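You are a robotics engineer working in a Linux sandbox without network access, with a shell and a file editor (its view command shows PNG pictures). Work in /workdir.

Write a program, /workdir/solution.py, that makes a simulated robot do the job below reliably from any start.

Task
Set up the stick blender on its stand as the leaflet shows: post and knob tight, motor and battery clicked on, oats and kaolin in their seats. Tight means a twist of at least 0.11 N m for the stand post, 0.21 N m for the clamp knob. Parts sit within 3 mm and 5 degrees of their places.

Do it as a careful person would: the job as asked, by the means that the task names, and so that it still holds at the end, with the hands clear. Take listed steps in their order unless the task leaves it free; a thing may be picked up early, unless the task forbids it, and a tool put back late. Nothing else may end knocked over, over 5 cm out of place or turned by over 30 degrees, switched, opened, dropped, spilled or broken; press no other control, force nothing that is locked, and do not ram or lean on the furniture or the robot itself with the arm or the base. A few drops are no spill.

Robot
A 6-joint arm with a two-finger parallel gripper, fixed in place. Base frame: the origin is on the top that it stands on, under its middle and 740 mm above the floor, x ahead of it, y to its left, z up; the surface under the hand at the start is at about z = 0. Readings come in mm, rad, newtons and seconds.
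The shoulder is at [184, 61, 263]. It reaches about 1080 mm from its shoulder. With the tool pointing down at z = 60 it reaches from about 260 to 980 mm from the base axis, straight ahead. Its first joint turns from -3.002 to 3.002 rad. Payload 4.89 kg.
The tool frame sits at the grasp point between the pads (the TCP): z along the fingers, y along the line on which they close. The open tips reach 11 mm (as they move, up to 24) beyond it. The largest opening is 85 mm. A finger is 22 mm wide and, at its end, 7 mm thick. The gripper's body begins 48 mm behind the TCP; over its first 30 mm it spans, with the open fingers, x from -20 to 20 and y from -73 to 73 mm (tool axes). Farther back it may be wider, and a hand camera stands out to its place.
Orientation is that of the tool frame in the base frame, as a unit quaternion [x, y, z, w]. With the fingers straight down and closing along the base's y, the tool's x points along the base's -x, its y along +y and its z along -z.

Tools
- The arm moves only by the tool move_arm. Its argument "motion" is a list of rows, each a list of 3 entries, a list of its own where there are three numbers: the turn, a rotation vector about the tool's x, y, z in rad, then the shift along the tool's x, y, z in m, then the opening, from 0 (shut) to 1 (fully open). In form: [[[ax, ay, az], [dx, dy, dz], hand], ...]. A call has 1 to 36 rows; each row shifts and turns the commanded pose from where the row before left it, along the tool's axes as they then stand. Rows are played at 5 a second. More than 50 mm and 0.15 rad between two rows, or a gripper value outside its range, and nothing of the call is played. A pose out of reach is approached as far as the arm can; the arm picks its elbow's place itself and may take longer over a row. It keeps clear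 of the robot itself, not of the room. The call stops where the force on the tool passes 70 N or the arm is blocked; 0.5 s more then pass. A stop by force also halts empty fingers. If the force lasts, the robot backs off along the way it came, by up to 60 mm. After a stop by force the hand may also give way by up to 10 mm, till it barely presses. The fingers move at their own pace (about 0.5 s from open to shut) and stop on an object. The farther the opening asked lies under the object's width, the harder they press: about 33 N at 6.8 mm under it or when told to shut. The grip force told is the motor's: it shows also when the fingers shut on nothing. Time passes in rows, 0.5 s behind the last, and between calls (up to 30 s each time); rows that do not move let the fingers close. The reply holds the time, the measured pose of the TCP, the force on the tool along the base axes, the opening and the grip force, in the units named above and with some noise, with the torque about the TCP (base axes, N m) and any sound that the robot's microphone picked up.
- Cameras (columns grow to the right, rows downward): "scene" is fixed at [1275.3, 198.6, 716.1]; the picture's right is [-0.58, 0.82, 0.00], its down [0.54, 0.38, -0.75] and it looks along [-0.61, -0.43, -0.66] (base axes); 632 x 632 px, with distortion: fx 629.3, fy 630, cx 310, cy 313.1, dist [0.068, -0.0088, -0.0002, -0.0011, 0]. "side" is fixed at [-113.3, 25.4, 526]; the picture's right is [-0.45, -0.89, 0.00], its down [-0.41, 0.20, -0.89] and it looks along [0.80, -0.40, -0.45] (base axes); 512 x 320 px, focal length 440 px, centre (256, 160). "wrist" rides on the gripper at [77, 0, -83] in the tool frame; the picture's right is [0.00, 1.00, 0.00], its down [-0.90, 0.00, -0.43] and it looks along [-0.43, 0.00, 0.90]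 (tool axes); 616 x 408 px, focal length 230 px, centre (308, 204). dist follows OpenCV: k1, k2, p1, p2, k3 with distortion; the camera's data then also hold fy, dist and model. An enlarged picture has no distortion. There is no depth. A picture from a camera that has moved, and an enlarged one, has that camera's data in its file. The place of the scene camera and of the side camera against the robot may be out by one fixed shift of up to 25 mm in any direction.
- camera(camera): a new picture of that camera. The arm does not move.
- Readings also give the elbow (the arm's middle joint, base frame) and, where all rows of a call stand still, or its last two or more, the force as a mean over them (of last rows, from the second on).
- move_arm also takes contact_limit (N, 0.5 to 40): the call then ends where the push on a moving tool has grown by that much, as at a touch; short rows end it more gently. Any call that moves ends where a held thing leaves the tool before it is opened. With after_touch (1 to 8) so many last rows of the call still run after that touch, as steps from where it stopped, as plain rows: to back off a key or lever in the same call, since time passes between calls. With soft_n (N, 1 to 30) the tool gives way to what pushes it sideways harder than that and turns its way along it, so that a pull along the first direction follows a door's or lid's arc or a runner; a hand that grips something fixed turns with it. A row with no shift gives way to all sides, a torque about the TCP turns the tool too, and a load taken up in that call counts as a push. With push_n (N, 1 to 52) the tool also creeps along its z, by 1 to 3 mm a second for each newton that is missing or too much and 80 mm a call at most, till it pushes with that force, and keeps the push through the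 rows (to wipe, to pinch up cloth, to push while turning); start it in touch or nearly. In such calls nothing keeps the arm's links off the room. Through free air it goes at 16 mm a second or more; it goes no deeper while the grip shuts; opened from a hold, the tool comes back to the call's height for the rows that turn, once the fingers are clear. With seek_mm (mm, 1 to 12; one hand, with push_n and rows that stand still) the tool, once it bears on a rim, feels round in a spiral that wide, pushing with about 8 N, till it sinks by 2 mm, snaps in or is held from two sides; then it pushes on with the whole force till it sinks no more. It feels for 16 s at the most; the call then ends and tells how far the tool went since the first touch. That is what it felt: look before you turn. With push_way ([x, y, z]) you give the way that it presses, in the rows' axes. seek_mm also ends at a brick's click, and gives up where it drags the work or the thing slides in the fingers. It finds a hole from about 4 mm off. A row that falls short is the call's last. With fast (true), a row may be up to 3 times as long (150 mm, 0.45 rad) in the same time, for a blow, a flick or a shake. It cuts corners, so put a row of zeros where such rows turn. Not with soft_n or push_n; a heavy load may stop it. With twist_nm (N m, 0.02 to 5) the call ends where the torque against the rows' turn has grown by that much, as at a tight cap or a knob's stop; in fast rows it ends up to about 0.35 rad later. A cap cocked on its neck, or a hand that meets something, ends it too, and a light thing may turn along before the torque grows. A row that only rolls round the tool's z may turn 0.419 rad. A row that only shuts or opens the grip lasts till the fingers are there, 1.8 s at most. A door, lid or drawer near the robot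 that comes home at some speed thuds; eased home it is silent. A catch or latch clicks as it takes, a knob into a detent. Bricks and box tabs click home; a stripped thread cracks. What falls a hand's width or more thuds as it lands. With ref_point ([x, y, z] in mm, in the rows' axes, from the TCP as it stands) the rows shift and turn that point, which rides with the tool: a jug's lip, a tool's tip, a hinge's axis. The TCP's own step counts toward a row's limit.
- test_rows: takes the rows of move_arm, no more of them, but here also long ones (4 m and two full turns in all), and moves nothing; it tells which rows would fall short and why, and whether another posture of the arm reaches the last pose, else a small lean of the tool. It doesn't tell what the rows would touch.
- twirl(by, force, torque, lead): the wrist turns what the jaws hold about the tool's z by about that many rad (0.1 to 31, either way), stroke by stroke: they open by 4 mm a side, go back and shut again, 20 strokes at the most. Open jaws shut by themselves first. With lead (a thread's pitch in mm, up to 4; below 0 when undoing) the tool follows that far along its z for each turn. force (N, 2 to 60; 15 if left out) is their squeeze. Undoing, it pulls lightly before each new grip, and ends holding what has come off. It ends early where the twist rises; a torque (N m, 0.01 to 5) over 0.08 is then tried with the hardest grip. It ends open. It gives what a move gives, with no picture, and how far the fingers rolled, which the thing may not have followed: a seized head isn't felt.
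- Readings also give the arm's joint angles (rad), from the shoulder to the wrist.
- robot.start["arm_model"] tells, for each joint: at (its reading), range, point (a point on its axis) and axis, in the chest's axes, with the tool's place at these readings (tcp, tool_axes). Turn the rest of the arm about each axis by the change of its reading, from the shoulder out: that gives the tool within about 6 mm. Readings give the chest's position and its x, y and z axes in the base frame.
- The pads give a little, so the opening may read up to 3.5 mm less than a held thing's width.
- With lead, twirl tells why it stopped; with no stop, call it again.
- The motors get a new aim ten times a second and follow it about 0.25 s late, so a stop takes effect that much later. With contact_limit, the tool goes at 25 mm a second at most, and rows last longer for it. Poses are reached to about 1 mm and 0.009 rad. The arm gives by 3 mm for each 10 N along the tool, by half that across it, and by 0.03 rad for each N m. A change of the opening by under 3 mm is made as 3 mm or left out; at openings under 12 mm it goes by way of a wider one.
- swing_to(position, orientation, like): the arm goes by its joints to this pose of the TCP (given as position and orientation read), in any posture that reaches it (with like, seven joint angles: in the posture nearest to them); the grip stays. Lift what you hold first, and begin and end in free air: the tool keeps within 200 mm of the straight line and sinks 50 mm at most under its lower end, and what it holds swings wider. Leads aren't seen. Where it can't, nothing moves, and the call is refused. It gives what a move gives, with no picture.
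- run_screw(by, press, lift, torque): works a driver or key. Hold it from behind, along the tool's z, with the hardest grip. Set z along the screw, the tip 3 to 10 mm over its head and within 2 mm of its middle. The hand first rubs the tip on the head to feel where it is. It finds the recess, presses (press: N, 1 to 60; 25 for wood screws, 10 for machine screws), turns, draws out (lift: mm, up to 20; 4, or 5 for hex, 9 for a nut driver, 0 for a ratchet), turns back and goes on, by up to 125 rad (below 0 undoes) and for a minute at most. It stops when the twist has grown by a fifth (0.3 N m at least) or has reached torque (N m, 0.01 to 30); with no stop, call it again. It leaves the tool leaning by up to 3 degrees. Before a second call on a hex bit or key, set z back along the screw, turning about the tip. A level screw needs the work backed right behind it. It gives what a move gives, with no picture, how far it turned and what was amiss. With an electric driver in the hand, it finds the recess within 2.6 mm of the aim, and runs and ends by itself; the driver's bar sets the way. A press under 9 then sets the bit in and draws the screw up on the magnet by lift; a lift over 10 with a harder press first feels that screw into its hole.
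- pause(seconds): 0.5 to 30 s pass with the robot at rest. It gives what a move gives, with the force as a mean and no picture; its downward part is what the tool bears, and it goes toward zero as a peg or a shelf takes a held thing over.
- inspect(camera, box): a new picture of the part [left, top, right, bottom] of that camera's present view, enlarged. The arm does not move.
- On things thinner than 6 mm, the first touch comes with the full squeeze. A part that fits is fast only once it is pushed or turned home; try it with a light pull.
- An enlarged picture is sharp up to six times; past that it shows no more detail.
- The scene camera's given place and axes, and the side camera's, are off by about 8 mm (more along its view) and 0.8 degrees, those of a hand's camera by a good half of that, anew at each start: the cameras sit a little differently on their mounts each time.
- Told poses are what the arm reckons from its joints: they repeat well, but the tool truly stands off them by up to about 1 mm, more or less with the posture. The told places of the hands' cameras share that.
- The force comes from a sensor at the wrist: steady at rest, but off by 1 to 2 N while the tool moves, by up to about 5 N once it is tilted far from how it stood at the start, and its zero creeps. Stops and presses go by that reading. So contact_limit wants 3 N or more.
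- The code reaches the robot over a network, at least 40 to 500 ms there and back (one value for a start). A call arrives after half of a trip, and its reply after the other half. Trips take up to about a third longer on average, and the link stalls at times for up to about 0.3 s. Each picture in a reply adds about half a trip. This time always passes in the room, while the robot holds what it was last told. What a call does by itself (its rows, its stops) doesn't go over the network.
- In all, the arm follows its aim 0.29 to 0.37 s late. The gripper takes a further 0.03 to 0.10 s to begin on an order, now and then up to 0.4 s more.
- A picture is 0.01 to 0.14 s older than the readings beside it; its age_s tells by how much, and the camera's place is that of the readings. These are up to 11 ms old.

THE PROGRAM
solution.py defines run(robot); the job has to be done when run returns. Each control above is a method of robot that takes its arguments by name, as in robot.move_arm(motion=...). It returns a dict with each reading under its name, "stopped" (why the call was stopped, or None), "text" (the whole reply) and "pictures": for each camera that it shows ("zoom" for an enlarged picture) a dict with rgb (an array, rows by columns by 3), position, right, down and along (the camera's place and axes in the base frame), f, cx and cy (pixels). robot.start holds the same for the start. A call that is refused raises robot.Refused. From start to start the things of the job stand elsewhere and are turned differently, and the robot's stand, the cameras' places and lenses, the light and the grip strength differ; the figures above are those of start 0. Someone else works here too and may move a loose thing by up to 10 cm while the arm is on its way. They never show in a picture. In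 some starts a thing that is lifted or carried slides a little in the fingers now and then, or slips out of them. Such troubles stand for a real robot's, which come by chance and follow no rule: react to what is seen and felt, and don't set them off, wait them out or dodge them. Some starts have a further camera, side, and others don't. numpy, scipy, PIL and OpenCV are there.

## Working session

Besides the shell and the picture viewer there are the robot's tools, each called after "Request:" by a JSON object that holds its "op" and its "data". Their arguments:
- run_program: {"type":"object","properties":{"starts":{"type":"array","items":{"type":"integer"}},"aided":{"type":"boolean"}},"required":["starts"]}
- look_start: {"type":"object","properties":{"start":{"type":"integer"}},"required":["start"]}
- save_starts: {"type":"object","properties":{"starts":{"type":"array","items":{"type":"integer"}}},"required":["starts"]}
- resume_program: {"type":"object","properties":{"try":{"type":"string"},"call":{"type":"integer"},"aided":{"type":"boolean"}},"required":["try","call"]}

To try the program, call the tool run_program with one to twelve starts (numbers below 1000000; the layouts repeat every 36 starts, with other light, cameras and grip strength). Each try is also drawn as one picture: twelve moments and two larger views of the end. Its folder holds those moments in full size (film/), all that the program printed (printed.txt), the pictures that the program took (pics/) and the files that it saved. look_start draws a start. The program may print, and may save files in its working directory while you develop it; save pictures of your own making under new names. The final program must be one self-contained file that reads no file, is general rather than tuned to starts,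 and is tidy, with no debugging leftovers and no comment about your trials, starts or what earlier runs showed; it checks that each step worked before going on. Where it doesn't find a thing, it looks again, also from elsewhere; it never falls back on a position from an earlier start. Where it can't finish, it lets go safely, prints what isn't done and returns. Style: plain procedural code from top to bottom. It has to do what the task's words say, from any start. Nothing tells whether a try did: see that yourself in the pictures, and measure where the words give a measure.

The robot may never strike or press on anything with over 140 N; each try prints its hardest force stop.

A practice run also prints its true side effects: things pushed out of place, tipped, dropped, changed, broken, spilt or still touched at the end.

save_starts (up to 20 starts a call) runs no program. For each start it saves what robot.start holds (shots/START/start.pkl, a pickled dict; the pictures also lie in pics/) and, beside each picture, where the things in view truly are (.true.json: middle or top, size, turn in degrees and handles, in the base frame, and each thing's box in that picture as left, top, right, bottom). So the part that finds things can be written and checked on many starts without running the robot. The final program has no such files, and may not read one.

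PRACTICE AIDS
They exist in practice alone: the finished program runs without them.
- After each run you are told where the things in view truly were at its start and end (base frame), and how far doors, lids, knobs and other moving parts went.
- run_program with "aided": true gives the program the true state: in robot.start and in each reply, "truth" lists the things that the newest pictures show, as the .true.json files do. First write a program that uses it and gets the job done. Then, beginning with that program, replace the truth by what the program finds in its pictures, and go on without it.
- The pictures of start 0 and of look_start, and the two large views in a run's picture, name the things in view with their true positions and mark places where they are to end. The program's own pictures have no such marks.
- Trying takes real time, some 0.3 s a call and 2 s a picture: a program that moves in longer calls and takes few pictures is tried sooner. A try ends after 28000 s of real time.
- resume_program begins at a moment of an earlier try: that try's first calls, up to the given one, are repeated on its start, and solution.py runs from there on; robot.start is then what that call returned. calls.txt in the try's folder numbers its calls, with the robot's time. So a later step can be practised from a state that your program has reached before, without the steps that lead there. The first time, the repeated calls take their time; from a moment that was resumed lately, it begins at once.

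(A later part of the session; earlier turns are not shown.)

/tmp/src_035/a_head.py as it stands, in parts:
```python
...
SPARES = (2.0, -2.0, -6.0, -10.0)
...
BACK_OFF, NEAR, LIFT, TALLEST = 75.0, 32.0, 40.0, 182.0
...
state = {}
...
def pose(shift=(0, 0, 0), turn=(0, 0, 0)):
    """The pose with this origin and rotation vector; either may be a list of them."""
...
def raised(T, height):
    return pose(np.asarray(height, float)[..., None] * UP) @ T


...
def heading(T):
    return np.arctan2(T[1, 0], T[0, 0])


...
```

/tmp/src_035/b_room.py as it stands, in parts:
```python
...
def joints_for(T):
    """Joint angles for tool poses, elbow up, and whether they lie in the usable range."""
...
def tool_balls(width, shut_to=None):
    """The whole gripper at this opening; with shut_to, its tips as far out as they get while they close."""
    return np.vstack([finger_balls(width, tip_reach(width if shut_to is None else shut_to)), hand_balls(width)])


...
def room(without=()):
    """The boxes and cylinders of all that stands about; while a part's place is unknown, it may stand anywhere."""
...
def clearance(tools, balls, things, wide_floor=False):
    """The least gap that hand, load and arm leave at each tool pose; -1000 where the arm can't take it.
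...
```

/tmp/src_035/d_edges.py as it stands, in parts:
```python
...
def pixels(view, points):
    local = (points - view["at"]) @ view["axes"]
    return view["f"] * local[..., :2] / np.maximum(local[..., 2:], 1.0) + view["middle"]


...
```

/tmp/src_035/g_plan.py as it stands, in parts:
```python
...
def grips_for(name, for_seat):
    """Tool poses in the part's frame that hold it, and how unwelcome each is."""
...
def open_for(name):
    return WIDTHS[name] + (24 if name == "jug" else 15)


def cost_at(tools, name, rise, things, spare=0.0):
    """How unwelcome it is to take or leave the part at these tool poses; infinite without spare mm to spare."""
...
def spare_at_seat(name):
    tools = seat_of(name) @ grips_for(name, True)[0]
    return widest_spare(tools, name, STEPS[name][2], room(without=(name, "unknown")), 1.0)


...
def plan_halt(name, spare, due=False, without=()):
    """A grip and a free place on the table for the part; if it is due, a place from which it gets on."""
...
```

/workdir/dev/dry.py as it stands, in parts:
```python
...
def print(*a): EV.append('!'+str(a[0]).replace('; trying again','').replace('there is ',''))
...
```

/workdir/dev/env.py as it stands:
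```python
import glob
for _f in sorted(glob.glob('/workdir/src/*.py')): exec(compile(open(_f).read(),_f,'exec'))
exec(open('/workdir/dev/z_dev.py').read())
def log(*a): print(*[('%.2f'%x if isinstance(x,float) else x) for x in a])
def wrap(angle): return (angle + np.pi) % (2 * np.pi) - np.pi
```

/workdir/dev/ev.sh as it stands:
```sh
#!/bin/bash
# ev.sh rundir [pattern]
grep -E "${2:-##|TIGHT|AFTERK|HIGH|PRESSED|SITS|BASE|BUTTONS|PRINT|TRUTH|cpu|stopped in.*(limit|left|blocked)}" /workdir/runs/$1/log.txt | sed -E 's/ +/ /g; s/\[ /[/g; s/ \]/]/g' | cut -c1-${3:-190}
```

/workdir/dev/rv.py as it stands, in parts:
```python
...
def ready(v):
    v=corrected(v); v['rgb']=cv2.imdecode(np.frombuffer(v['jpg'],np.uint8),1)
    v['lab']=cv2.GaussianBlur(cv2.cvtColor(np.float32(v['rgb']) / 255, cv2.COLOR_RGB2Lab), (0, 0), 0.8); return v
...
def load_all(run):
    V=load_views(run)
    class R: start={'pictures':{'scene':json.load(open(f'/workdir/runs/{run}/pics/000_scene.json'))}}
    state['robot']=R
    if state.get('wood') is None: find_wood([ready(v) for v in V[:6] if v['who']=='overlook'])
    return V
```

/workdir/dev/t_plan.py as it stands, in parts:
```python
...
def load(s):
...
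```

Request:
{"op": "run_program", "data": {"starts": [207,208,209,210,211,212,213,216,217,218], "aided": true}}

```text
start 207: the program ran to its end; ended at 1316 s after 485 calls; force stops 0; side effects: none; picture: runs/036_start207/film.png
truly, at the start (base frame, mm): blender stand base middle [705.0, -356.0, 15.0], turned 175.0 degrees; blending jug middle [948.0, -370.0, 60.0], turned 90.0 degrees; stand blender shaft middle [948.0, -212.0, 90.0], turned -178.0 degrees; splash lid middle [409.0, -484.0, 17.0], turned -111.0 degrees; holder arm middle [347.0, -144.0, 7.0], turned 36.0 degrees; oats dose jar middle [444.0, -323.0, 28.0], turned 46.0 degrees; kaolin dose jar middle [287.0, -354.0, 28.0], turned -8.0 degrees; stand post middle [678.0, -176.0, 88.0], turned -176.0 degrees; clamp knob middle [665.0, -107.0, 11.0], turned -115.0 degrees; blender motor middle [782.0, -166.0, 23.0], turned -173.0 degrees; battery pack middle [481.0, -126.0, 22.0], turned 164.0 degrees
truly, at the end (base frame, mm): blender stand base middle [705.0, -356.0, 15.0], turned 175.0 degrees; blending jug middle [770.0, -336.0, 76.0], turned 175.0 degrees; stand blender shaft middle [766.0, -336.0, 110.0], turned 162.0 degrees; splash lid middle [766.0, -336.0, 147.0], turned -86.0 degrees; holder arm middle [762.0, -373.0, 171.0], turned 174.0 degrees; oats dose jar middle [629.0, -314.0, 44.0], turned 71.0 degrees; kaolin dose jar middle [621.0, -394.0, 44.0], turned 2.0 degrees; stand post middle [757.0, -421.0, 104.0], turned 180.0 degrees; clamp knob middle [757.0, -421.0, 189.0], turned -179.0 degrees; blender motor middle [766.0, -336.0, 244.0], turned 175.0 degrees; battery pack middle [766.0, -336.0, 313.0], turned 159.0 degrees
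truly, parts that move: light switch rocker turns from -7 (shut) to 7 (open) degrees: 7 at the start, 7 to 7 on the way, 7 at the end
The blender is set up.

start 208: the program ran to its end; ended at 459 s after 103 calls; force stops 0; side effects: none; picture: runs/036_start208/film.png
truly, at the start (base frame, mm): blender stand base middle [655.0, -287.0, 15.0], turned -84.0 degrees; blending jug middle [880.0, -348.0, 60.0], turned 7.0 degrees; stand blender shaft middle [876.0, -182.0, 90.0], turned -158.0 degrees; splash lid middle [405.0, -339.0, 17.0], turned -175.0 degrees; holder arm middle [398.0, -99.0, 7.0], turned 129.0 degrees; oats dose jar middle [329.0, -500.0, 28.0], turned 26.0 degrees; kaolin dose jar middle [215.0, -273.0, 28.0], turned 157.0 degrees; stand post middle [276.0, -64.0, 13.0], turned 90.0 degrees; clamp knob middle [595.0, -89.0, 11.0], turned 29.0 degrees; blender motor middle [818.0, -66.0, 23.0], turned 80.0 degrees; battery pack middle [511.0, -186.0, 22.0], turned 20.0 degrees; letter a block middle [205.0, -133.0, 12.0], turned 180.0 degrees
truly, at the end (base frame, mm): blender stand base middle [655.0, -287.0, 15.0], turned -84.0 degrees; blending jug middle [880.0, -348.0, 60.0], turned 7.0 degrees; stand blender shaft middle [876.0, -182.0, 90.0], turned -158.0 degrees; splash lid middle [405.0, -339.0, 17.0], turned -175.0 degrees; holder arm middle [398.0, -99.0, 7.0], turned 129.0 degrees; oats dose jar middle [329.0, -500.0, 28.0], turned 26.0 degrees; kaolin dose jar middle [215.0, -273.0, 28.0], turned 157.0 degrees; stand post middle [276.0, -64.0, 13.0], turned 90.0 degrees; clamp knob middle [595.0, -89.0, 11.0], turned 29.0 degrees; blender motor middle [818.0, -66.0, 23.0], turned 80.0 degrees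; battery pack middle [511.0, -186.0, 22.0], turned 20.0 degrees
truly, parts that move: light switch rocker turns from -7 (shut) to 7 (open) degrees: 7 at the start, 7 to 7 on the way, 7 at the end
there is no way to take the post; trying again
there is no way to take the post; trying again
there is no way to take the post; trying again
there is no way to take the post; trying again
there is no way to take the post; trying again
there is no way to take the post; trying again
there is no way to take the post; trying again
Stopped: the post could not be put on
Not done: post, jug, shaft, lid, holder, knob, motor, battery, oats, kaolin

start 209: the program ran to its end; ended at 1244 s after 505 calls; force stops 0; side effects: none; picture: runs/036_start209/film.png
truly, at the start (base frame, mm): blender stand base middle [636.0, -321.0, 15.0], turned -177.0 degrees; blending jug middle [950.0, -392.0, 60.0], turned 89.0 degrees; stand blender shaft middle [795.0, -115.0, 90.0], turned -172.0 degrees; splash lid middle [436.0, -410.0, 17.0], turned -177.0 degrees; holder arm middle [425.0, -247.0, 7.0], turned 146.0 degrees; oats dose jar middle [380.0, -560.0, 28.0], turned -172.0 degrees; kaolin dose jar middle [224.0, -325.0, 28.0], turned -21.0 degrees; stand post middle [409.0, -135.0, 13.0], turned 180.0 degrees; clamp knob middle [575.0, -96.0, 11.0], turned 17.0 degrees; blender motor middle [806.0, -320.0, 23.0], turned -88.0 degrees; battery pack middle [322.0, -369.0, 22.0], turned -61.0 degrees
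truly, at the end (base frame, mm): blender stand base middle [636.0, -321.0, 15.0], turned -177.0 degrees; blending jug middle [697.0, -292.0, 76.0], turned -177.0 degrees; stand blender shaft middle [693.0, -292.0, 110.0], turned 162.0 degrees; splash lid middle [692.0, -293.0, 147.0], turned -159.0 degrees; holder arm middle [695.0, -330.0, 171.0], turned -177.0 degrees; oats dose jar middle [553.0, -289.0, 44.0], turned -169.0 degrees; kaolin dose jar middle [559.0, -371.0, 44.0], turned -3.0 degrees; stand post middle [697.0, -378.0, 104.0], turned 169.0 degrees; clamp knob middle [697.0, -378.0, 189.0], turned -39.0 degrees; blender motor middle [693.0, -292.0, 244.0], turned -179.0 degrees; battery pack middle [693.0, -292.0, 313.0], turned -28.0 degrees
truly, parts that move: light switch rocker turns from -7 (shut) to 7 (open) degrees: 7 at the start, 7 to 7 on the way, 7 at the end
The blender is set up.

start 210: the program ran to its end; ended at 1345 s after 524 calls; force stops 0; side effects: none; picture: runs/036_start210/film.png
truly, at the start (base frame, mm): blender stand base middle [743.0, -272.0, 15.0], turned -179.0 degrees; blending jug middle [995.0, -368.0, 60.0], turned -165.0 degrees; stand blender shaft middle [930.0, -192.0, 90.0], turned -174.0 degrees; splash lid middle [544.0, -384.0, 17.0], turned -179.0 degrees; holder arm middle [624.0, -80.0, 7.0], turned -73.0 degrees; oats dose jar middle [412.0, -544.0, 28.0], turned 63.0 degrees; kaolin dose jar middle [389.0, -263.0, 28.0], turned 2.0 degrees; stand post middle [379.0, -364.0, 13.0], turned -42.0 degrees; clamp knob middle [465.0, -143.0, 11.0], turned -99.0 degrees; blender motor middle [1066.0, -165.0, 23.0], turned -113.0 degrees; battery pack middle [483.0, -233.0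, 22.0], turned 139.0 degrees; letter a block middle [305.0, -183.0, 12.0], turned 180.0 degrees; letter n block middle [305.0, -248.0, 12.0], turned -90.0 degrees; letter t block middle [250.0, -183.0, 12.0], turned 180.0 degrees; letter l block middle [250.0, -248.0, 12.0], turned 0.0 degrees; lock wedge middle [195.0, -293.0, 11.0], turned 180.0 degrees
truly, at the end (base frame, mm): blender stand base middle [743.0, -272.0, 15.0], turned -180.0 degrees; blending jug middle [806.0, -248.0, 76.0], turned -179.0 degrees; stand blender shaft middle [800.0, -247.0, 110.0], turned 175.0 degrees; splash lid middle [801.0, -247.0, 147.0], turned -162.0 degrees; holder arm middle [800.0, -284.0, 171.0], turned -180.0 degrees; oats dose jar middle [662.0, -236.0, 44.0], turned 169.0 degrees; kaolin dose jar middle [663.0, -319.0, 44.0], turned 3.0 degrees; stand post middle [800.0, -332.0, 104.0], turned 132.0 degrees; clamp knob middle [800.0, -332.0, 189.0], turned -130.0 degrees; blender motor middle [800.0, -247.0, 244.0], turned -178.0 degrees; battery pack middle [800.0, -247.0, 313.0], turned 156.0 degrees
truly, parts that move: light switch rocker turns from -7 (shut) to 7 (open) degrees: 7 at the start, 7 to 7 on the way, 7 at the end
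The blender is set up.

start 211: the program ran to its end; ended at 1497 s after 499 calls; force stops 0; side effects: none; picture: runs/036_start211/film.png
truly, at the start (base frame, mm): blender stand base middle [597.0, -318.0, 15.0], turned 180.0 degrees; blending jug middle [822.0, -371.0, 60.0], turned 102.0 degrees; stand blender shaft middle [827.0, -170.0, 90.0], turned 173.0 degrees; splash lid middle [379.0, -419.0, 17.0], turned 179.0 degrees; holder arm middle [358.0, -308.0, 7.0], turned 88.0 degrees; oats dose jar middle [395.0, -221.0, 28.0], turned -32.0 degrees; kaolin dose jar middle [488.0, -135.0, 28.0], turned 74.0 degrees; stand post middle [178.0, -320.0, 13.0], turned 1.0 degrees; clamp knob middle [500.0, -455.0, 11.0], turned -63.0 degrees; blender motor middle [618.0, -106.0, 23.0], turned -56.0 degrees; battery pack middle [355.0, -140.0, 22.0], turned -30.0 degrees
truly, at the end (base frame, mm): blender stand base middle [597.0, -318.0, 15.0], turned 180.0 degrees; blending jug middle [660.0, -293.0, 76.0], turned 180.0 degrees; stand blender shaft middle [655.0, -293.0, 110.0], turned 143.0 degrees; splash lid middle [655.0, -293.0, 147.0], turned -151.0 degrees; holder arm middle [655.0, -330.0, 171.0], turned 180.0 degrees; oats dose jar middle [516.0, -282.0, 44.0], turned 103.0 degrees; kaolin dose jar middle [516.0, -364.0, 44.0], turned 29.0 degrees; stand post middle [655.0, -378.0, 104.0], turned 150.0 degrees; clamp knob middle [655.0, -378.0, 189.0], turned -63.0 degrees; blender motor middle [655.0, -293.0, 244.0], turned -179.0 degrees; battery pack middle [655.0, -293.0, 313.0], turned -30.0 degrees
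truly, parts that move: light switch rocker turns from -7 (shut) to 7 (open) degrees: 7 at the start, 7 to 7 on the way, 7 at the end
The blender is set up.

start 212: the program ran to its end; ended at 1294 s after 506 calls; force stops 0; side effects: none; picture: runs/036_start212/film.png
truly, at the start (base frame, mm): blender stand base middle [798.0, -282.0, 15.0], turned 171.0 degrees; blending jug middle [1054.0, -319.0, 60.0], turned -92.0 degrees; stand blender shaft middle [1013.0, -143.0, 90.0], turned 180.0 degrees; splash lid middle [590.0, -353.0, 17.0], turned 179.0 degrees; holder arm middle [800.0, -50.0, 7.0], turned -87.0 degrees; oats dose jar middle [484.0, -66.0, 28.0], turned -44.0 degrees; kaolin dose jar middle [652.0, -67.0, 28.0], turned -16.0 degrees; stand post middle [447.0, -312.0, 13.0], turned -146.0 degrees; clamp knob middle [585.0, -116.0, 11.0], turned 19.0 degrees; blender motor middle [952.0, -25.0, 23.0], turned -118.0 degrees; battery pack middle [504.0, -197.0, 22.0], turned -37.0 degrees; letter n block middle [355.0, -198.0, 12.0], turned -90.0 degrees; letter l block middle [300.0, -198.0, 12.0], turned 0.0 degrees; soap stamp leaflet middle [185.0, -467.0, 133.0], turned 180.0 degrees; letter a block middle [355.0, -133.0, 12.0], turned 180.0 degrees; lock wedge middle [245.0, -243.0, 11.0], turned 180.0 degrees
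truly, at the end (base frame, mm): blender stand base middle [798.0, -283.0, 15.0], turned 171.0 degrees; blending jug middle [865.0, -268.0, 76.0], turned 171.0 degrees; stand blender shaft middle [860.0, -267.0, 110.0], turned 172.0 degrees; splash lid middle [860.0, -268.0, 147.0], turned -175.0 degrees; holder arm middle [853.0, -304.0, 171.0], turned 170.0 degrees; oats dose jar middle [723.0, -234.0, 44.0], turned -37.0 degrees; kaolin dose jar middle [711.0, -316.0, 44.0], turned -70.0 degrees; stand post middle [845.0, -351.0, 104.0], turned 111.0 degrees; clamp knob middle [845.0, -351.0, 189.0], turned -65.0 degrees; blender motor middle [860.0, -267.0, 244.0], turned 171.0 degrees; battery pack middle [860.0, -267.0, 313.0], turned -16.0 degrees
truly, parts that move: light switch rocker turns from -7 (shut) to 7 (open) degrees: 7 at the start, 7 to 7 on the way, 7 at the end
The blender is set up.

start 213: the program ran to its end; ended at 1440 s after 539 calls; force stops 0; side effects: none; picture: runs/036_start213/film.png
truly, at the start (base frame, mm): blender stand base middle [681.0, -263.0, 15.0], turned -92.0 degrees; blending jug middle [990.0, -319.0, 60.0], turned 93.0 degrees; stand blender shaft middle [835.0, -299.0, 90.0], turned 174.0 degrees; splash lid middle [446.0, -361.0, 17.0], turned -173.0 degrees; holder arm middle [374.0, -199.0, 7.0], turned -101.0 degrees; oats dose jar middle [504.0, -193.0, 28.0], turned -37.0 degrees; kaolin dose jar middle [381.0, -538.0, 28.0], turned 60.0 degrees; stand post middle [775.0, -57.0, 13.0], turned -20.0 degrees; clamp knob middle [619.0, -60.0, 11.0], turned 163.0 degrees; blender motor middle [1004.0, -138.0, 23.0], turned -64.0 degrees; battery pack middle [447.0, 2.0, 22.0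], turned -143.0 degrees; soap stamp leaflet middle [85.0, -467.0, 133.0], turned 180.0 degrees; letter n block middle [255.0, -198.0, 12.0], turned -90.0 degrees; letter l block middle [200.0, -198.0, 12.0], turned 0.0 degrees; lock wedge middle [145.0, -243.0, 11.0], turned 180.0 degrees; letter a block middle [255.0, -133.0, 12.0], turned 180.0 degrees
truly, at the end (base frame, mm): blender stand base middle [681.0, -263.0, 15.0], turned -91.0 degrees; blending jug middle [658.0, -199.0, 76.0], turned -91.0 degrees; stand blender shaft middle [657.0, -204.0, 110.0], turned 171.0 degrees; splash lid middle [657.0, -204.0, 147.0], turned -145.0 degrees; holder arm middle [694.0, -205.0, 171.0], turned -91.0 degrees; oats dose jar middle [642.0, -343.0, 44.0], turned 51.0 degrees; kaolin dose jar middle [725.0, -345.0, 44.0], turned 1.0 degrees; stand post middle [742.0, -207.0, 104.0], turned 163.0 degrees; clamp knob middle [742.0, -207.0, 189.0], turned -138.0 degrees; blender motor middle [657.0, -204.0, 244.0], turned -92.0 degrees; battery pack middle [657.0, -204.0, 313.0], turned -167.0 degrees
truly, parts that move: light switch rocker turns from -7 (shut) to 7 (open) degrees: 7 at the start, 7 to 7 on the way, 7 at the end
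The blender is set up.

start 216: the program ran to its end; ended at 1474 s after 526 calls; force stops 0; side effects: none; picture: runs/036_start216/film.png
truly, at the start (base frame, mm): blender stand base middle [708.0, -347.0, 15.0], turned -176.0 degrees; blending jug middle [942.0, -369.0, 60.0], turned 103.0 degrees; stand blender shaft middle [866.0, -158.0, 90.0], turned 146.0 degrees; splash lid middle [479.0, -415.0, 17.0], turned 180.0 degrees; holder arm middle [630.0, -75.0, 7.0], turned -70.0 degrees; oats dose jar middle [374.0, -543.0, 28.0], turned 74.0 degrees; kaolin dose jar middle [314.0, -317.0, 28.0], turned 174.0 degrees; stand post middle [481.0, -297.0, 16.0], turned 18.0 degrees; clamp knob middle [742.0, -171.0, 11.0], turned -163.0 degrees; blender motor middle [1025.0, -155.0, 23.0], turned 136.0 degrees; battery pack middle [390.0, -265.0, 22.0], turned -178.0 degrees; letter a block middle [255.0, -183.0, 12.0], turned 180.0 degrees; letter n block middle [255.0, -248.0, 12.0], turned -90.0 degrees; letter t block middle [200.0, -183.0, 12.0], turned 180.0 degrees; letter l block middle [200.0, -248.0, 12.0], turned 0.0 degrees; lock wedge middle [145.0, -293.0, 11.0], turned 180.0 degrees
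truly, at the end (base frame, mm): blender stand base middle [708.0, -347.0, 15.0], turned -176.0 degrees; blending jug middle [768.0, -318.0, 76.0], turned -176.0 degrees; stand blender shaft middle [763.0, -318.0, 110.0], turned 121.0 degrees; splash lid middle [764.0, -318.0, 147.0], turned -147.0 degrees; holder arm middle [766.0, -354.0, 171.0], turned -176.0 degrees; oats dose jar middle [624.0, -317.0, 44.0], turned -162.0 degrees; kaolin dose jar middle [630.0, -399.0, 44.0], turned -177.0 degrees; stand post middle [769.0, -403.0, 104.0], turned 83.0 degrees; clamp knob middle [769.0, -403.0, 189.0], turned 141.0 degrees; blender motor middle [763.0, -318.0, 244.0], turned -176.0 degrees; battery pack middle [763.0, -318.0, 313.0], turned 157.0 degrees
truly, parts that move: light switch rocker turns from -7 (shut) to 7 (open) degrees: 7 at the start, 7 to 7 on the way, 7 at the end
The blender is set up.

start 217: the program ran to its end; ended at 1417 s after 527 calls; force stops 0; side effects: none; picture: runs/036_start217/film.png
truly, at the start (base frame, mm): blender stand base middle [805.0, -249.0, 15.0], turned 95.0 degrees; blending jug middle [1025.0, -381.0, 60.0], turned -83.0 degrees; stand blender shaft middle [950.0, -218.0, 90.0], turned 180.0 degrees; splash lid middle [551.0, -420.0, 17.0], turned 175.0 degrees; holder arm middle [617.0, -92.0, 7.0], turned -93.0 degrees; oats dose jar middle [466.0, -188.0, 28.0], turned -130.0 degrees; kaolin dose jar middle [367.0, -296.0, 28.0], turned 111.0 degrees; stand post middle [522.0, -310.0, 13.0], turned -30.0 degrees; clamp knob middle [360.0, -170.0, 11.0], turned 138.0 degrees; blender motor middle [961.0, -147.0, 23.0], turned 168.0 degrees; battery pack middle [647.0, -304.0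, 22.0], turned -13.0 degrees; letter n block middle [305.0, -248.0, 12.0], turned -90.0 degrees; letter a block middle [305.0, -183.0, 12.0], turned 180.0 degrees; letter l block middle [250.0, -248.0, 12.0], turned 0.0 degrees; letter t block middle [250.0, -183.0, 12.0], turned 180.0 degrees; lock wedge middle [195.0, -293.0, 11.0], turned 180.0 degrees
truly, at the end (base frame, mm): blender stand base middle [805.0, -249.0, 15.0], turned 95.0 degrees; blending jug middle [836.0, -309.0, 76.0], turned 95.0 degrees; stand blender shaft middle [835.0, -304.0, 110.0], turned 170.0 degrees; splash lid middle [836.0, -304.0, 147.0], turned -150.0 degrees; holder arm middle [798.0, -307.0, 171.0], turned 95.0 degrees; oats dose jar middle [834.0, -166.0, 44.0], turned -154.0 degrees; kaolin dose jar middle [753.0, -172.0, 44.0], turned 146.0 degrees; stand post middle [750.0, -311.0, 104.0], turned 110.0 degrees; clamp knob middle [750.0, -311.0, 189.0], turned 143.0 degrees; blender motor middle [835.0, -304.0, 244.0], turned 96.0 degrees; battery pack middle [835.0, -304.0, 313.0], turned 7.0 degrees
truly, parts that move: light switch rocker turns from -7 (shut) to 7 (open) degrees: 7 at the start, 7 to 7 on the way, 7 at the end
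The blender is set up.

start 218: the program ran to its end; ended at 1336 s after 540 calls; force stops 0; side effects: none; picture: runs/036_start218/film.png
truly, at the start (base frame, mm): blender stand base middle [600.0, -336.0, 15.0], turned 177.0 degrees; blending jug middle [850.0, -335.0, 60.0], turned 168.0 degrees; stand blender shaft middle [686.0, -104.0, 90.0], turned 143.0 degrees; splash lid middle [377.0, -411.0, 17.0], turned 178.0 degrees; holder arm middle [348.0, -221.0, 7.0], turned 95.0 degrees; oats dose jar middle [164.0, -363.0, 28.0], turned 73.0 degrees; kaolin dose jar middle [536.0, -78.0, 28.0], turned 101.0 degrees; stand post middle [374.0, -144.0, 13.0], turned 154.0 degrees; clamp knob middle [565.0, -184.0, 11.0], turned -49.0 degrees; blender motor middle [922.0, -86.0, 23.0], turned 30.0 degrees; battery pack middle [379.0, -302.0, 22.0], turned 59.0 degrees
truly, at the end (base frame, mm): blender stand base middle [600.0, -336.0, 15.0], turned 177.0 degrees; blending jug middle [663.0, -315.0, 76.0], turned 177.0 degrees; stand blender shaft middle [659.0, -315.0, 110.0], turned 126.0 degrees; splash lid middle [660.0, -315.0, 147.0], turned -170.0 degrees; holder arm middle [657.0, -351.0, 171.0], turned 177.0 degrees; oats dose jar middle [521.0, -297.0, 44.0], turned -4.0 degrees; kaolin dose jar middle [518.0, -379.0, 44.0], turned 54.0 degrees; stand post middle [654.0, -399.0, 104.0], turned 36.0 degrees; clamp knob middle [654.0, -399.0, 189.0], turned -97.0 degrees; blender motor middle [659.0, -315.0, 244.0], turned 177.0 degrees; battery pack middle [659.0, -315.0, 313.0], turned 86.0 degrees
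truly, parts that move: light switch rocker turns from -7 (shut) to 7 (open) degrees: 7 at the start, 7 to 7 on the way, 7 at the end
The blender is set up.
```

```bash
cd /workdir; grep -h "cpu" runs/036_start*/log.txt | tr '\n' ' '; echo; dev/ev.sh 036_start208 "confirm|PRINT" 170 | head -30; cat runs/027_start28/printed.txt | head; sed -n 9,40p dev/rv.py
```

```text
1315.9 cpu 252.33 rss 381  459.4 cpu 496.87 rss 380 1243.5 cpu 250.62 rss 382 1344.8 cpu 278.43 rss 383 1496.5 cpu 299.92 rss 381 1293.6 cpu 265.40 rss 381 1439.7 cpu 288.94 rss 381 1473.3 cpu 255.95 rss 382 1416.5 cpu 270.97 rss 391 1336.5 cpu 261.76 rss 381 
 135.2 confirm lid up sure 0.49 at [404.9 -338.64 24.] yaw 0 from [408. -326.53 24.] share/col 0.85 0.15
 141.3 confirm jug up sure 2.10 at [885.2 -346.72 60.] yaw 7 from [900. -354.53 60.] share/col 0.63 0.68
 151.1 confirm knob up sure 1.47 at [594.58 -88.43 12.] yaw 0 from [592. -90.53 12.] share/col 0.62 0.97
 156.0 confirm oats up sure 1.75 at [328.34 -500.07 30.] yaw 0 from [328. -498.53 30.] share/col 0.73 0.98
 159.6 confirm kaolin up sure 1.63 at [214.94 -273.11 30.] yaw 0 from [220. -270.53 30.] share/col 0.68 0.90
 168.0 confirm motor lying sure 1.93 at [815.98 -75.94 23.] yaw -100 from [812. -70.53 23.] share/col 0.81 0.81
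 181.5 confirm holder up sure 1.88 at [426.1 -74.92 0.] yaw 129 from [428. -74.53 0.] share/col 0.79 0.80
 185.3 confirm battery up sure 1.87 at [510.56 -185.95 24.] yaw 0 from [508. -186.53 24.] share/col 0.78 0.63
 191.6 confirm shaft up sure 1.95 at [876.38 -181.94 150.] yaw 0 from [868. -182.53 150.] share/col 0.82 0.67
 198.0 confirm post lying sure 1.65 at [275.51 -68.32 13.27] yaw -90 from [276. -70.53 13.27] share/col 0.69 0.78
 236.0 confirm lid up sure 0.66 at [410.38 -337.84 24.] yaw 0 from [424. -334.53 24.] share/col 0.28 0.65
 236.0 confirm lid up sure 1.72 at [404.94 -338.59 24.] yaw 0 from [398. -333.53 24.] share/col 0.82 0.52
 236.0 PRINT there is no way to take the post; trying again
 268.9 PRINT there is no way to take the post; trying again
 300.4 PRINT there is no way to take the post; trying again
 332.0 PRINT there is no way to take the post; trying again
 363.5 PRINT there is no way to take the post; trying again
 395.1 PRINT there is no way to take the post; trying again
 426.7 PRINT there is no way to take the post; trying again
 426.7 PRINT Stopped: the post could not be put on
 459.4 PRINT Not done: post, jug, shaft, lid, holder, knob, motor, battery, oats, kaolin
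The blender is set up.
        n=int(os.path.basename(f).split('_')[0])
        if n and 'true' not in f: P.append((times.get(n,0),f))
    return sorted(P)
def load_view(f,width=30):
    p=json.load(open(f)); p['rgb']=cv2.imread(f[:-5]+'.png')[:,:,::-1].copy()
    view=as_view(p); turned=view['axes']@CAMERA_AXES.T
    view["tool"] = pose(view["at"] - state["told_shift"] - turned @ CAMERA_AT, Rotation.from_matrix(turned).as_rotvec())
    balls = tool_balls(width); balls = balls[(balls[:, 2] > -80) & (balls[:, 0] < 30)]
    view["fingers"] = np.c_[carry(view["tool"], balls[:, :3]), balls[:, 3]]; view['held']=None
    return corrected(view)
def load_views(run):
    load_run(run); V=[]
    with open(f'/workdir/runs/{run}/views.pkl','rb') as f:
        while True:
            try: V.append(pickle.load(f))
            except EOFError: return V
def ready(v):
    v=corrected(v); v['rgb']=cv2.imdecode(np.frombuffer(v['jpg'],np.uint8),1)
    v['lab']=cv2.GaussianBlur(cv2.cvtColor(np.float32(v['rgb']) / 255, cv2.COLOR_RGB2Lab), (0, 0), 0.8); return v
def truth_pose(n,t):
    inv={v:k for k,v in SH.items()}; T=tpose({'name':inv[n],'centre':t[:3],'yaw':t[3],'tilt':t[4]})
    if t[4]<45: T[2,3]=t[2]-{'base':15,'holder':7}.get(n,HEIGHTS[n]/2)
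    return T
def load_all(run):
    V=load_views(run)
    class R: start={'pictures':{'scene':json.load(open(f'/workdir/runs/{run}/pics/000_scene.json'))}}
    state['robot']=R
    if state.get('wood') is None: find_wood([ready(v) for v in V[:6] if v['who']=='overlook'])
    return V
```

View /workdir/runs/036_start208/film.png

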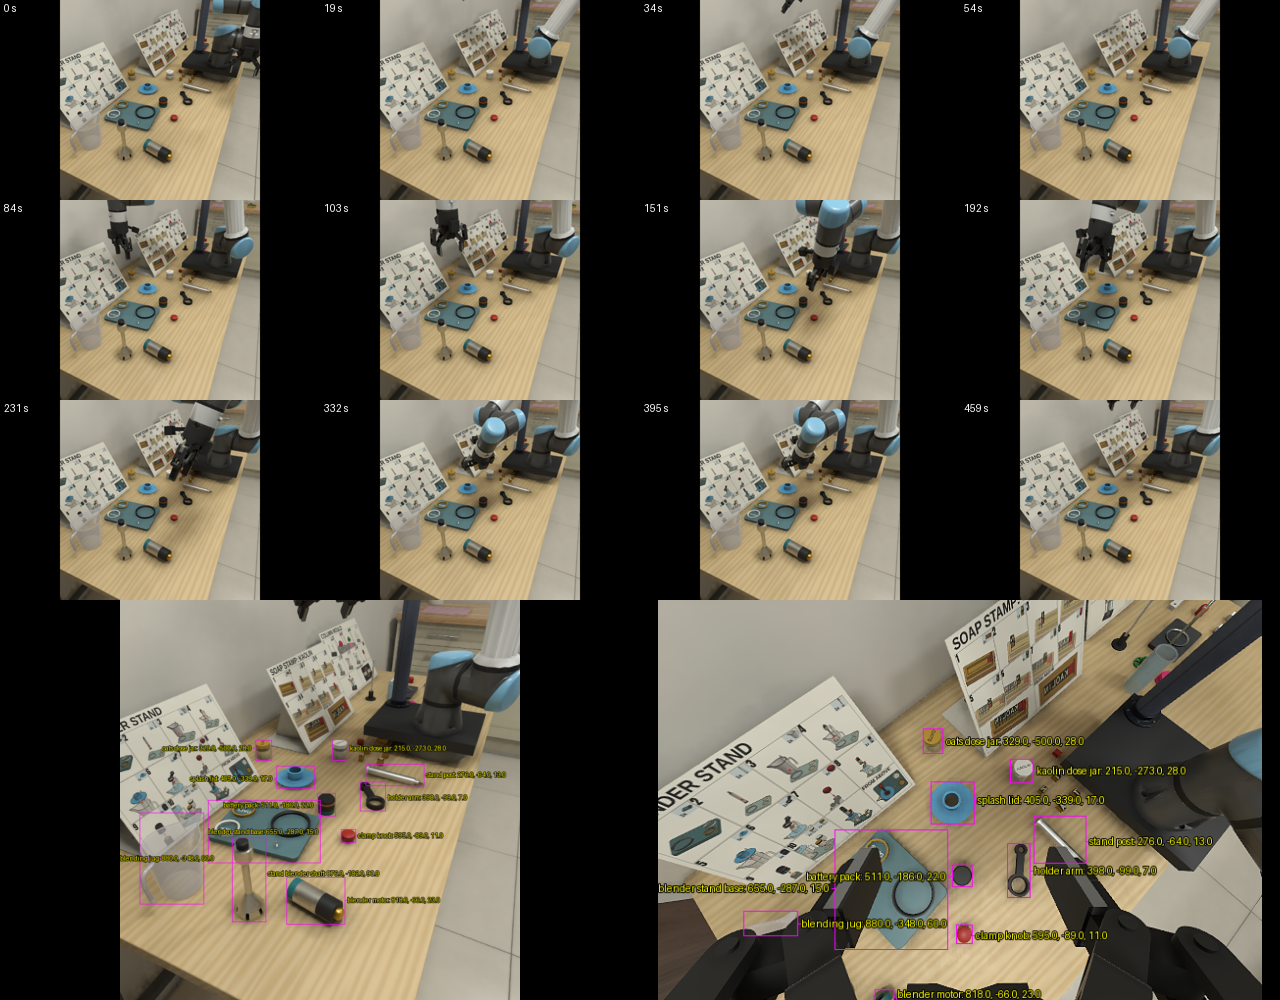

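```bash
cd /workdir && cat > dev/t_near.py <<'EOF'
exec(open('/workdir/dev/rv.py').read())
V=load_all('036_start208')
T=state['poses']['post']; print(T)
print('clutter',[(c[0].round(0),round(c[2]),round(c[3])) for c in state['clutter']])
print('leaflets',[(L[:2,3].round(0),round(np.degrees(heading(L)))) for L in state['leaflets']])
grips,cost=grips_for('post',False); tools=T@grips
things=room(without=('post',))
for label,th in(('all',things),('no clutter',(things[0],things[1][len(state['clutter']):])),('no cyl',(things[0],[])),('none',([],[]))):
    print(label,[int(np.isfinite(cost_at(tools,'post',LIFT,th,s)).sum()) for s in SPARES])
q,ok=joints_for(tools); vert=(tools[:,2,2]<-0.8)&(np.abs(tools[:,2,1])<0.3)
print(vert.sum(),ok[vert].sum())
balls=tool_balls(open_for('post'),22)
for i in np.flatnonzero(vert&(np.abs(tools[:,2,3]-15)<3))[:40]:
    way=np.array([raised(tools[i]@pose((0,0,-b)),h) for b,h in((0,0),(75,0),(0,40))])
    print(tools[i][:3,3].round(0),tools[i][:3,2].round(2),'cam',tools[i][:3,0].round(1),joints_for(way)[0][[0,1]].round(2).tolist(),clearance(way,balls,things,True).round(0))
EOF
python3 dev/t_near.py | cut -c1-220
```

```text
[[   0.     -1.     -0.01  276.17]
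 [  -0.03   -0.01    1.   -152.27]
 [  -1.      0.     -0.03   16.2 ]
 [   0.      0.      0.      1.  ]]
clutter [(array([ 780., -301.,  112.]), 41, 112), (array([ 815., -291.,  112.]), 41, 112), (array([ 852., -263.,  112.]), 35, 112), (array([ 912., -268.,  112.]), 39, 112), (array([ 949., -259.,  112.]), 26, 112), (array
leaflets [(array([ 653., -448.]), 179), (array([  34., -373.]), -180), (array([-333., -446.]), 179)]
all [0, 12, 12, 12]
no clutter [3, 16, 16, 18]
no cyl [3, 16, 16, 18]
none [3, 16, 16, 18]
624 102
[ 276. -108.   15.] [-0.    0.47 -0.88] cam [ 0.  -0.9 -0.5] [[-1.24, 0.35, 2.68, 2.55, 1.42, -2.86], [-1.28, 0.08, 2.57, 2.18, 1.44, -2.89]] [-120.   25.   18.]
[276. -68.  13.] [-0.    0.47 -0.88] cam [ 0.  -0.9 -0.5] [[-1.19, 0.34, 2.76, 2.64, 1.4, -2.81], [-1.24, 0.02, 2.65, 2.21, 1.42, -2.85]] [-1000.    33.    19.]
[ 276. -110.   17.] [-0.    0.47 -0.88] cam [ 0.  -0.9 -0.5] [[-1.25, 0.33, 2.67, 2.54, 1.42, -2.86], [-1.28, 0.08, 2.56, 2.17, 1.44, -2.89]] [-94.  27.  19.]
[276. -70.  16.] [-0.    0.47 -0.88] cam [ 0.  -0.9 -0.5] [[-1.19, 0.33, 2.75, 2.62, 1.4, -2.81], [-1.24, 0.01, 2.64, 2.19, 1.42, -2.85]] [-1000.    33.    21.]
[275. -31.  17.] [-0.    0.47 -0.88] cam [ 0.  -0.9 -0.5] [[-1.13, 0.32, 2.82, 2.69, 1.37, -2.76], [-1.19, -0.06, 2.71, 2.19, 1.4, -2.81]] [-1000.    38. -1000.]
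[ 276. -108.   15.] [-0.    0.22 -0.97] cam [ 0.  -1.  -0.2] [[-1.16, 0.34, 2.81, 2.94, 1.48, -2.75], [-1.19, -0.1, 2.73, 2.41, 1.49, -2.78]] [-1000.    29. -1000.]
[276. -68.  13.] [-0.    0.22 -0.97] cam [ 0.  -1.  -0.2] [[-1.09, 0.37, 2.88, 3.05, 1.47, -2.68], [-1.12, -0.18, 2.79, 2.41, 1.47, -2.71]] [-1000. -1000. -1000.]
[ 276. -109.   18.] [-0.    0.22 -0.97] cam [ 0.  -1.  -0.2] [[-1.16, 0.32, 2.81, 2.92, 1.48, -2.75], [-1.19, -0.12, 2.72, 2.4, 1.49, -2.78]] [-1000.    31. -1000.]
[276. -69.  16.] [-0.    0.22 -0.97] cam [ 0.  -1.  -0.2] [[-1.09, 0.34, 2.88, 3.02, 1.47, -2.68], [-1.12, -0.2, 2.79, 2.39, 1.47, -2.71]] [-1000. -1000. -1000.]
[275. -29.  15.] [-0.    0.22 -0.97] cam [ 0.  -1.  -0.2] [[-0.99, 0.4, 2.93, 3.14, 1.45, -2.58], [-1.03, -0.27, 2.84, 2.37, 1.46, -2.62]] [-1000. -1000. -1000.]
[275. -30.  18.] [-0.    0.22 -0.97] cam [ 0.  -1.  -0.2] [[-0.99, 0.36, 2.93, 3.11, 1.45, -2.58], [-1.04, -0.29, 2.83, 2.35, 1.46, -2.63]] [-1000. -1000. -1000.]
[ 276. -108.   15.] [ 0.   -0.03 -1.  ] cam [ 0. -1.  0.] [[-1.03, 0.55, 2.92, 3.5, 1.59, -2.61], [-1.03, -0.18, 2.87, 2.72, 1.59, -2.6]] [-1000. -1000. -1000.]
[276. -68.  13.] [ 0.   -0.03 -1.  ] cam [ 0. -1.  0.] [[-0.91, 0.64, 2.96, 3.63, 1.59, -2.49], [-0.9, -0.24, 2.91, 2.69, 1.59, -2.48]] [-1000. -1000. -1000.]
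[ 276. -108.   18.] [ 0.   -0.03 -1.  ] cam [ 0. -1.  0.] [[-1.03, 0.52, 2.92, 3.47, 1.59, -2.61], [-1.03, -0.21, 2.86, 2.69, 1.59, -2.6]] [-1000. -1000. -1000.]
[276. -68.  16.] [ 0.   -0.03 -1.  ] cam [ 0. -1.  0.] [[-0.91, 0.61, 2.96, 3.6, 1.59, -2.49], [-0.9, -0.27, 2.9, 2.66, 1.59, -2.48]] [-1000. -1000. -1000.]
[275. -28.  15.] [ 0.   -0.03 -1.  ] cam [ 0. -1.  0.] [[-0.76, 0.68, 2.99, 3.7, 1.6, -2.34], [-0.75, -0.31, 2.92, 2.64, 1.6, -2.33]] [-1000. -1000. -1000.]
[275. -28.  18.] [ 0.   -0.03 -1.  ] cam [ 0. -1.  0.] [[-0.76, 0.64, 2.99, 3.66, 1.6, -2.34], [-0.75, -0.33, 2.91, 2.61, 1.6, -2.33]] [-1000. -1000. -1000.]
[ 276. -108.   15.] [ 0.   -0.29 -0.96] cam [ 0.  -1.   0.3] [[-0.83, 0.97, 2.95, 4.14, 1.77, -2.43], [-0.74, 0.06, 2.96, 3.23, 1.79, -2.34]] [-1000. -1000. -1000.]
[276. -68.  13.] [ 0.   -0.29 -0.96] cam [ 0.  -1.   0.3] [[-0.66, 1.0, 2.96, 4.15, 1.8, -2.26], [-0.56, 0.02, 2.96, 3.15, 1.82, -2.15]] [-1000. -1000. -1000.]
[ 276. -107.   18.] [ 0.   -0.29 -0.96] cam [ 0.  -1.   0.3] [[-0.83, 0.94, 2.95, 4.12, 1.77, -2.43], [-0.74, 0.02, 2.96, 3.19, 1.79, -2.34]] [-1000. -1000. -1000.]
[276. -67.  16.] [ 0.   -0.29 -0.96] cam [ 0.  -1.   0.3] [[-0.66, 0.97, 2.97, 4.13, 1.8, -2.26], [-0.55, -0.01, 2.96, 3.1, 1.82, -2.15]] [-1000. -1000. -1000.]
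[275. -27.  15.] [ 0.   -0.29 -0.96] cam [ 0.  -1.   0.3] [[-0.46, 0.9, 2.96, 4.0, 1.83, -2.06], [-0.35, -0.04, 2.93, 3.0, 1.85, -1.94]] [-1000. -1000. -1000.]
[275. -27.  18.] [ 0.   -0.29 -0.96] cam [ 0.  -1.   0.3] [[-0.45, 0.86, 2.96, 3.96, 1.84, -2.05], [-0.34, -0.07, 2.93, 2.96, 1.85, -1.93]] [-1000. -1000. -1000.]
[ 276. -108.   15.] [ 0.   -0.53 -0.85] cam [ 0.  -0.8  0.5] [[-0.58, 1.23, 2.89, 4.45, 2.03, -2.23], [-0.37, 0.53, 2.96, 3.72, 2.08, -2.01]] [-1000. -1000. -1000.]
[276. -68.  13.] [ 0.   -0.53 -0.85] cam [ 0.  -0.8  0.5] [[-0.37, 1.13, 2.9, 4.26, 2.09, -2.01], [-0.17, 0.37, 2.92, 3.4, 2.12, -1.78]] [-1000. -1000. -1000.]
[ 276. -107.   17.] [ 0.   -0.53 -0.85] cam [ 0.  -0.8  0.5] [[-0.57, 1.21, 2.9, 4.44, 2.03, -2.23], [-0.37, 0.49, 2.96, 3.68, 2.09, -2.0]] [-1000. -1000. -1000.]
[276. -67.  16.] [ 0.   -0.53 -0.85] cam [ 0.  -0.8  0.5] [[-0.36, 1.11, 2.9, 4.23, 2.09, -2.0], [-0.16, 0.34, 2.92, 3.36, 2.12, -1.77]] [-1000. -1000. -1000.]
[275. -27.  14.] [ 0.   -0.53 -0.85] cam [ 0.  -0.8  0.5] [[-0.16, 0.94, 2.88, 3.92, 2.12, -1.77], [0.03, 0.23, 2.86, 3.07, 2.13, -1.54]] [-1000. -1000. -1000.]
[275. -25.  17.] [ 0.   -0.53 -0.85] cam [ 0.  -0.8  0.5] [[-0.15, 0.91, 2.89, 3.89, 2.12, -1.76], [0.04, 0.21, 2.85, 3.04, 2.13, -1.53]] [-1000. -1000. -1000.]
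[ 276. -108.   15.] [-0.23  0.47 -0.85] cam [-0.1 -0.9 -0.5] [[-1.08, 0.38, 2.55, 2.39, 1.55, -2.59], [-1.08, 0.2, 2.43, 2.08, 1.55, -2.59]] [-170.   17.   22.]
[276. -68.  13.] [-0.23  0.47 -0.85] cam [-0.1 -0.9 -0.5] [[-1.02, 0.37, 2.62, 2.45, 1.52, -2.53], [-1.03, 0.16, 2.5, 2.11, 1.52, -2.54]] [-184.   36.   21.]
[ 277. -110.   17.] [-0.23  0.47 -0.85] cam [-0.1 -0.9 -0.5] [[-1.08, 0.37, 2.55, 2.38, 1.55, -2.59], [-1.08, 0.2, 2.42, 2.07, 1.55, -2.59]] [-144.   19.   23.]
[276. -70.  16.] [-0.23  0.47 -0.85] cam [-0.1 -0.9 -0.5] [[-1.02, 0.36, 2.62, 2.43, 1.52, -2.53], [-1.03, 0.15, 2.49, 2.1, 1.52, -2.54]] [-158.   37.   24.]
[277. -31.  17.] [-0.23  0.47 -0.85] cam [-0.1 -0.9 -0.5] [[-0.94, 0.34, 2.67, 2.47, 1.48, -2.47], [-0.96, 0.1, 2.55, 2.11, 1.49, -2.49]] [-146.   28.    8.]
[ 276. -108.   15.] [-0.25  0.22 -0.94] cam [-0.1 -1.  -0.2] [[-0.96, 0.34, 2.66, 2.66, 1.65, -2.49], [-0.94, 0.07, 2.55, 2.29, 1.64, -2.47]] [-170.   43.   22.]
[276. -68.  13.] [-0.25  0.22 -0.94] cam [-0.1 -1.  -0.2] [[-0.88, 0.33, 2.71, 2.7, 1.62, -2.41], [-0.86, 0.03, 2.6, 2.29, 1.62, -2.4]] [-184.   23.   20.]
[ 277. -109.   17.] [-0.25  0.22 -0.94] cam [-0.1 -1.  -0.2] [[-0.96, 0.33, 2.66, 2.65, 1.65, -2.49], [-0.94, 0.06, 2.55, 2.27, 1.64, -2.47]] [-142.   45.   22.]
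[276. -69.  16.] [-0.25  0.22 -0.94] cam [-0.1 -1.  -0.2] [[-0.88, 0.32, 2.71, 2.68, 1.62, -2.41], [-0.86, 0.02, 2.6, 2.28, 1.62, -2.39]] [-156.   24.   22.]
[276. -29.  15.] [-0.25  0.22 -0.94] cam [-0.1 -1.  -0.2] [[-0.77, 0.31, 2.75, 2.72, 1.59, -2.31], [-0.77, -0.01, 2.64, 2.28, 1.59, -2.31]] [-1000.    -7.    -7.]
[277. -30.  18.] [-0.25  0.22 -0.94] cam [-0.1 -1.  -0.2] [[-0.77, 0.3, 2.75, 2.7, 1.59, -2.31], [-0.77, -0.02, 2.63, 2.27, 1.59, -2.31]] [-1000.    -8.    -7.]
```

```bash
cd /workdir && cat > dev/t_near.py <<'EOF'
exec(open('/workdir/dev/rv.py').read())
V=load_all('036_start208')
print('clutter',[(*map(int,c[0][:2]),round(c[2]),round(2*c[3])) for c in state['clutter']])
print('spare at seat',spare_at_seat('post'))
C=state['clutter']
for cl in (C,[c for c in C if c[3]<30]):
    state['clutter']=cl
    print('seat',spare_at_seat('post'),[plan_halt('post',s,False) is not None for s in SPARES[:2]],[plan_halt('post',s,True) is not None for s in SPARES[:2]])
state['clutter']=C
views=[ready(v) for v in V if v['who']=='overlook']
print(len(views))
ims=[]
for v in views:
    im=v['rgb'].copy()
    for c in C:
        a,b=pixels(v,np.array([c[0]*(1,1,0),c[0]*(1,1,2)])).astype(int); cv2.line(im,tuple(map(int,a)),tuple(map(int,b)),(255,0,0),1)
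    ims.append(im)
cv2.imwrite('/tmp/o.png',np.vstack([np.hstack(ims[k:k+2]) for k in(0,2,4)])[:,:,::-1])
EOF
python3 dev/t_near.py | cut -c1-900; for r in runs/03[256]_start*/state.pkl; do python3 -c "
import pickle,sys; s=pickle.load(open('$r','rb')); print('$r'[5:17],[(int(c[0][0]),int(c[0][1]),int(2*c[3])) for c in s['clutter'] if c[3]>30 and c[0][0]>400])"; done | cut -c1-200
```

```text
clutter [(780, -300, 41, 224), (815, -290, 41, 224), (852, -263, 35, 224), (912, -268, 39, 224), (949, -259, 26, 224), (775, -246, 28, 224), (97, -248, 21, 224), (807, -238, 35, 224), (877, -235, 34, 224), (832, -228, 25, 224), (932, -230, 35, 224), (775, -208, 29, 224), (952, -208, 25, 224), (922, -203, 24, 224), (947, -180, 23, 224), (755, -160, 41, 224), (572, -140, 39, 224), (617, -130, 35, 224), (530, -125, 38, 224), (657, -128, 36, 224), (700, -123, 34, 224), (917, -130, 39, 224), (467, -125, 39, 224), (735, -115, 38, 224), (945, -115, 28, 224), (877, -112, 24, 224), (505, -98, 31, 224), (567, -103, 24, 224), (641, -99, 25, 224), (677, -93, 32, 224), (540, -84, 27, 224), (902, -90, 35, 224), (484, -80, 27, 224), (710, -83, 39, 224), (932, -83, 36, 224), (515, -63, 31, 224), (650, -63, 32, 224), (885, -58, 27, 224), (952, -58, 25, 224), (555, -48, 31, 224), (685, -50, 38, 224), (730
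spare at seat 2.0
seat 2.0 [False, False] [False, False]
seat 2.0 [True, True] [True, True]
16
032_start184 []
032_start189 []
032_start190 []
032_start191 []
032_start192 []
032_start193 []
032_start194 []
032_start195 []
032_start196 []
032_start197 []
035_start198 []
035_start199 []
035_start200 []
035_start201 []
035_start202 []
035_start203 []
035_start204 []
035_start205 []
035_start206 []
036_start207 []
036_start208 [(780, -300, 224), (815, -290, 224), (852, -263, 224), (912, -268, 224), (949, -259, 224), (775, -246, 224), (807, -238, 224), (877, -235, 224), (832, -228, 224), (932, -230, 224), (775, 
036_start209 []
036_start210 []
036_start211 []
036_start212 []
036_start213 []
036_start216 []
036_start217 []
036_start218 []
```

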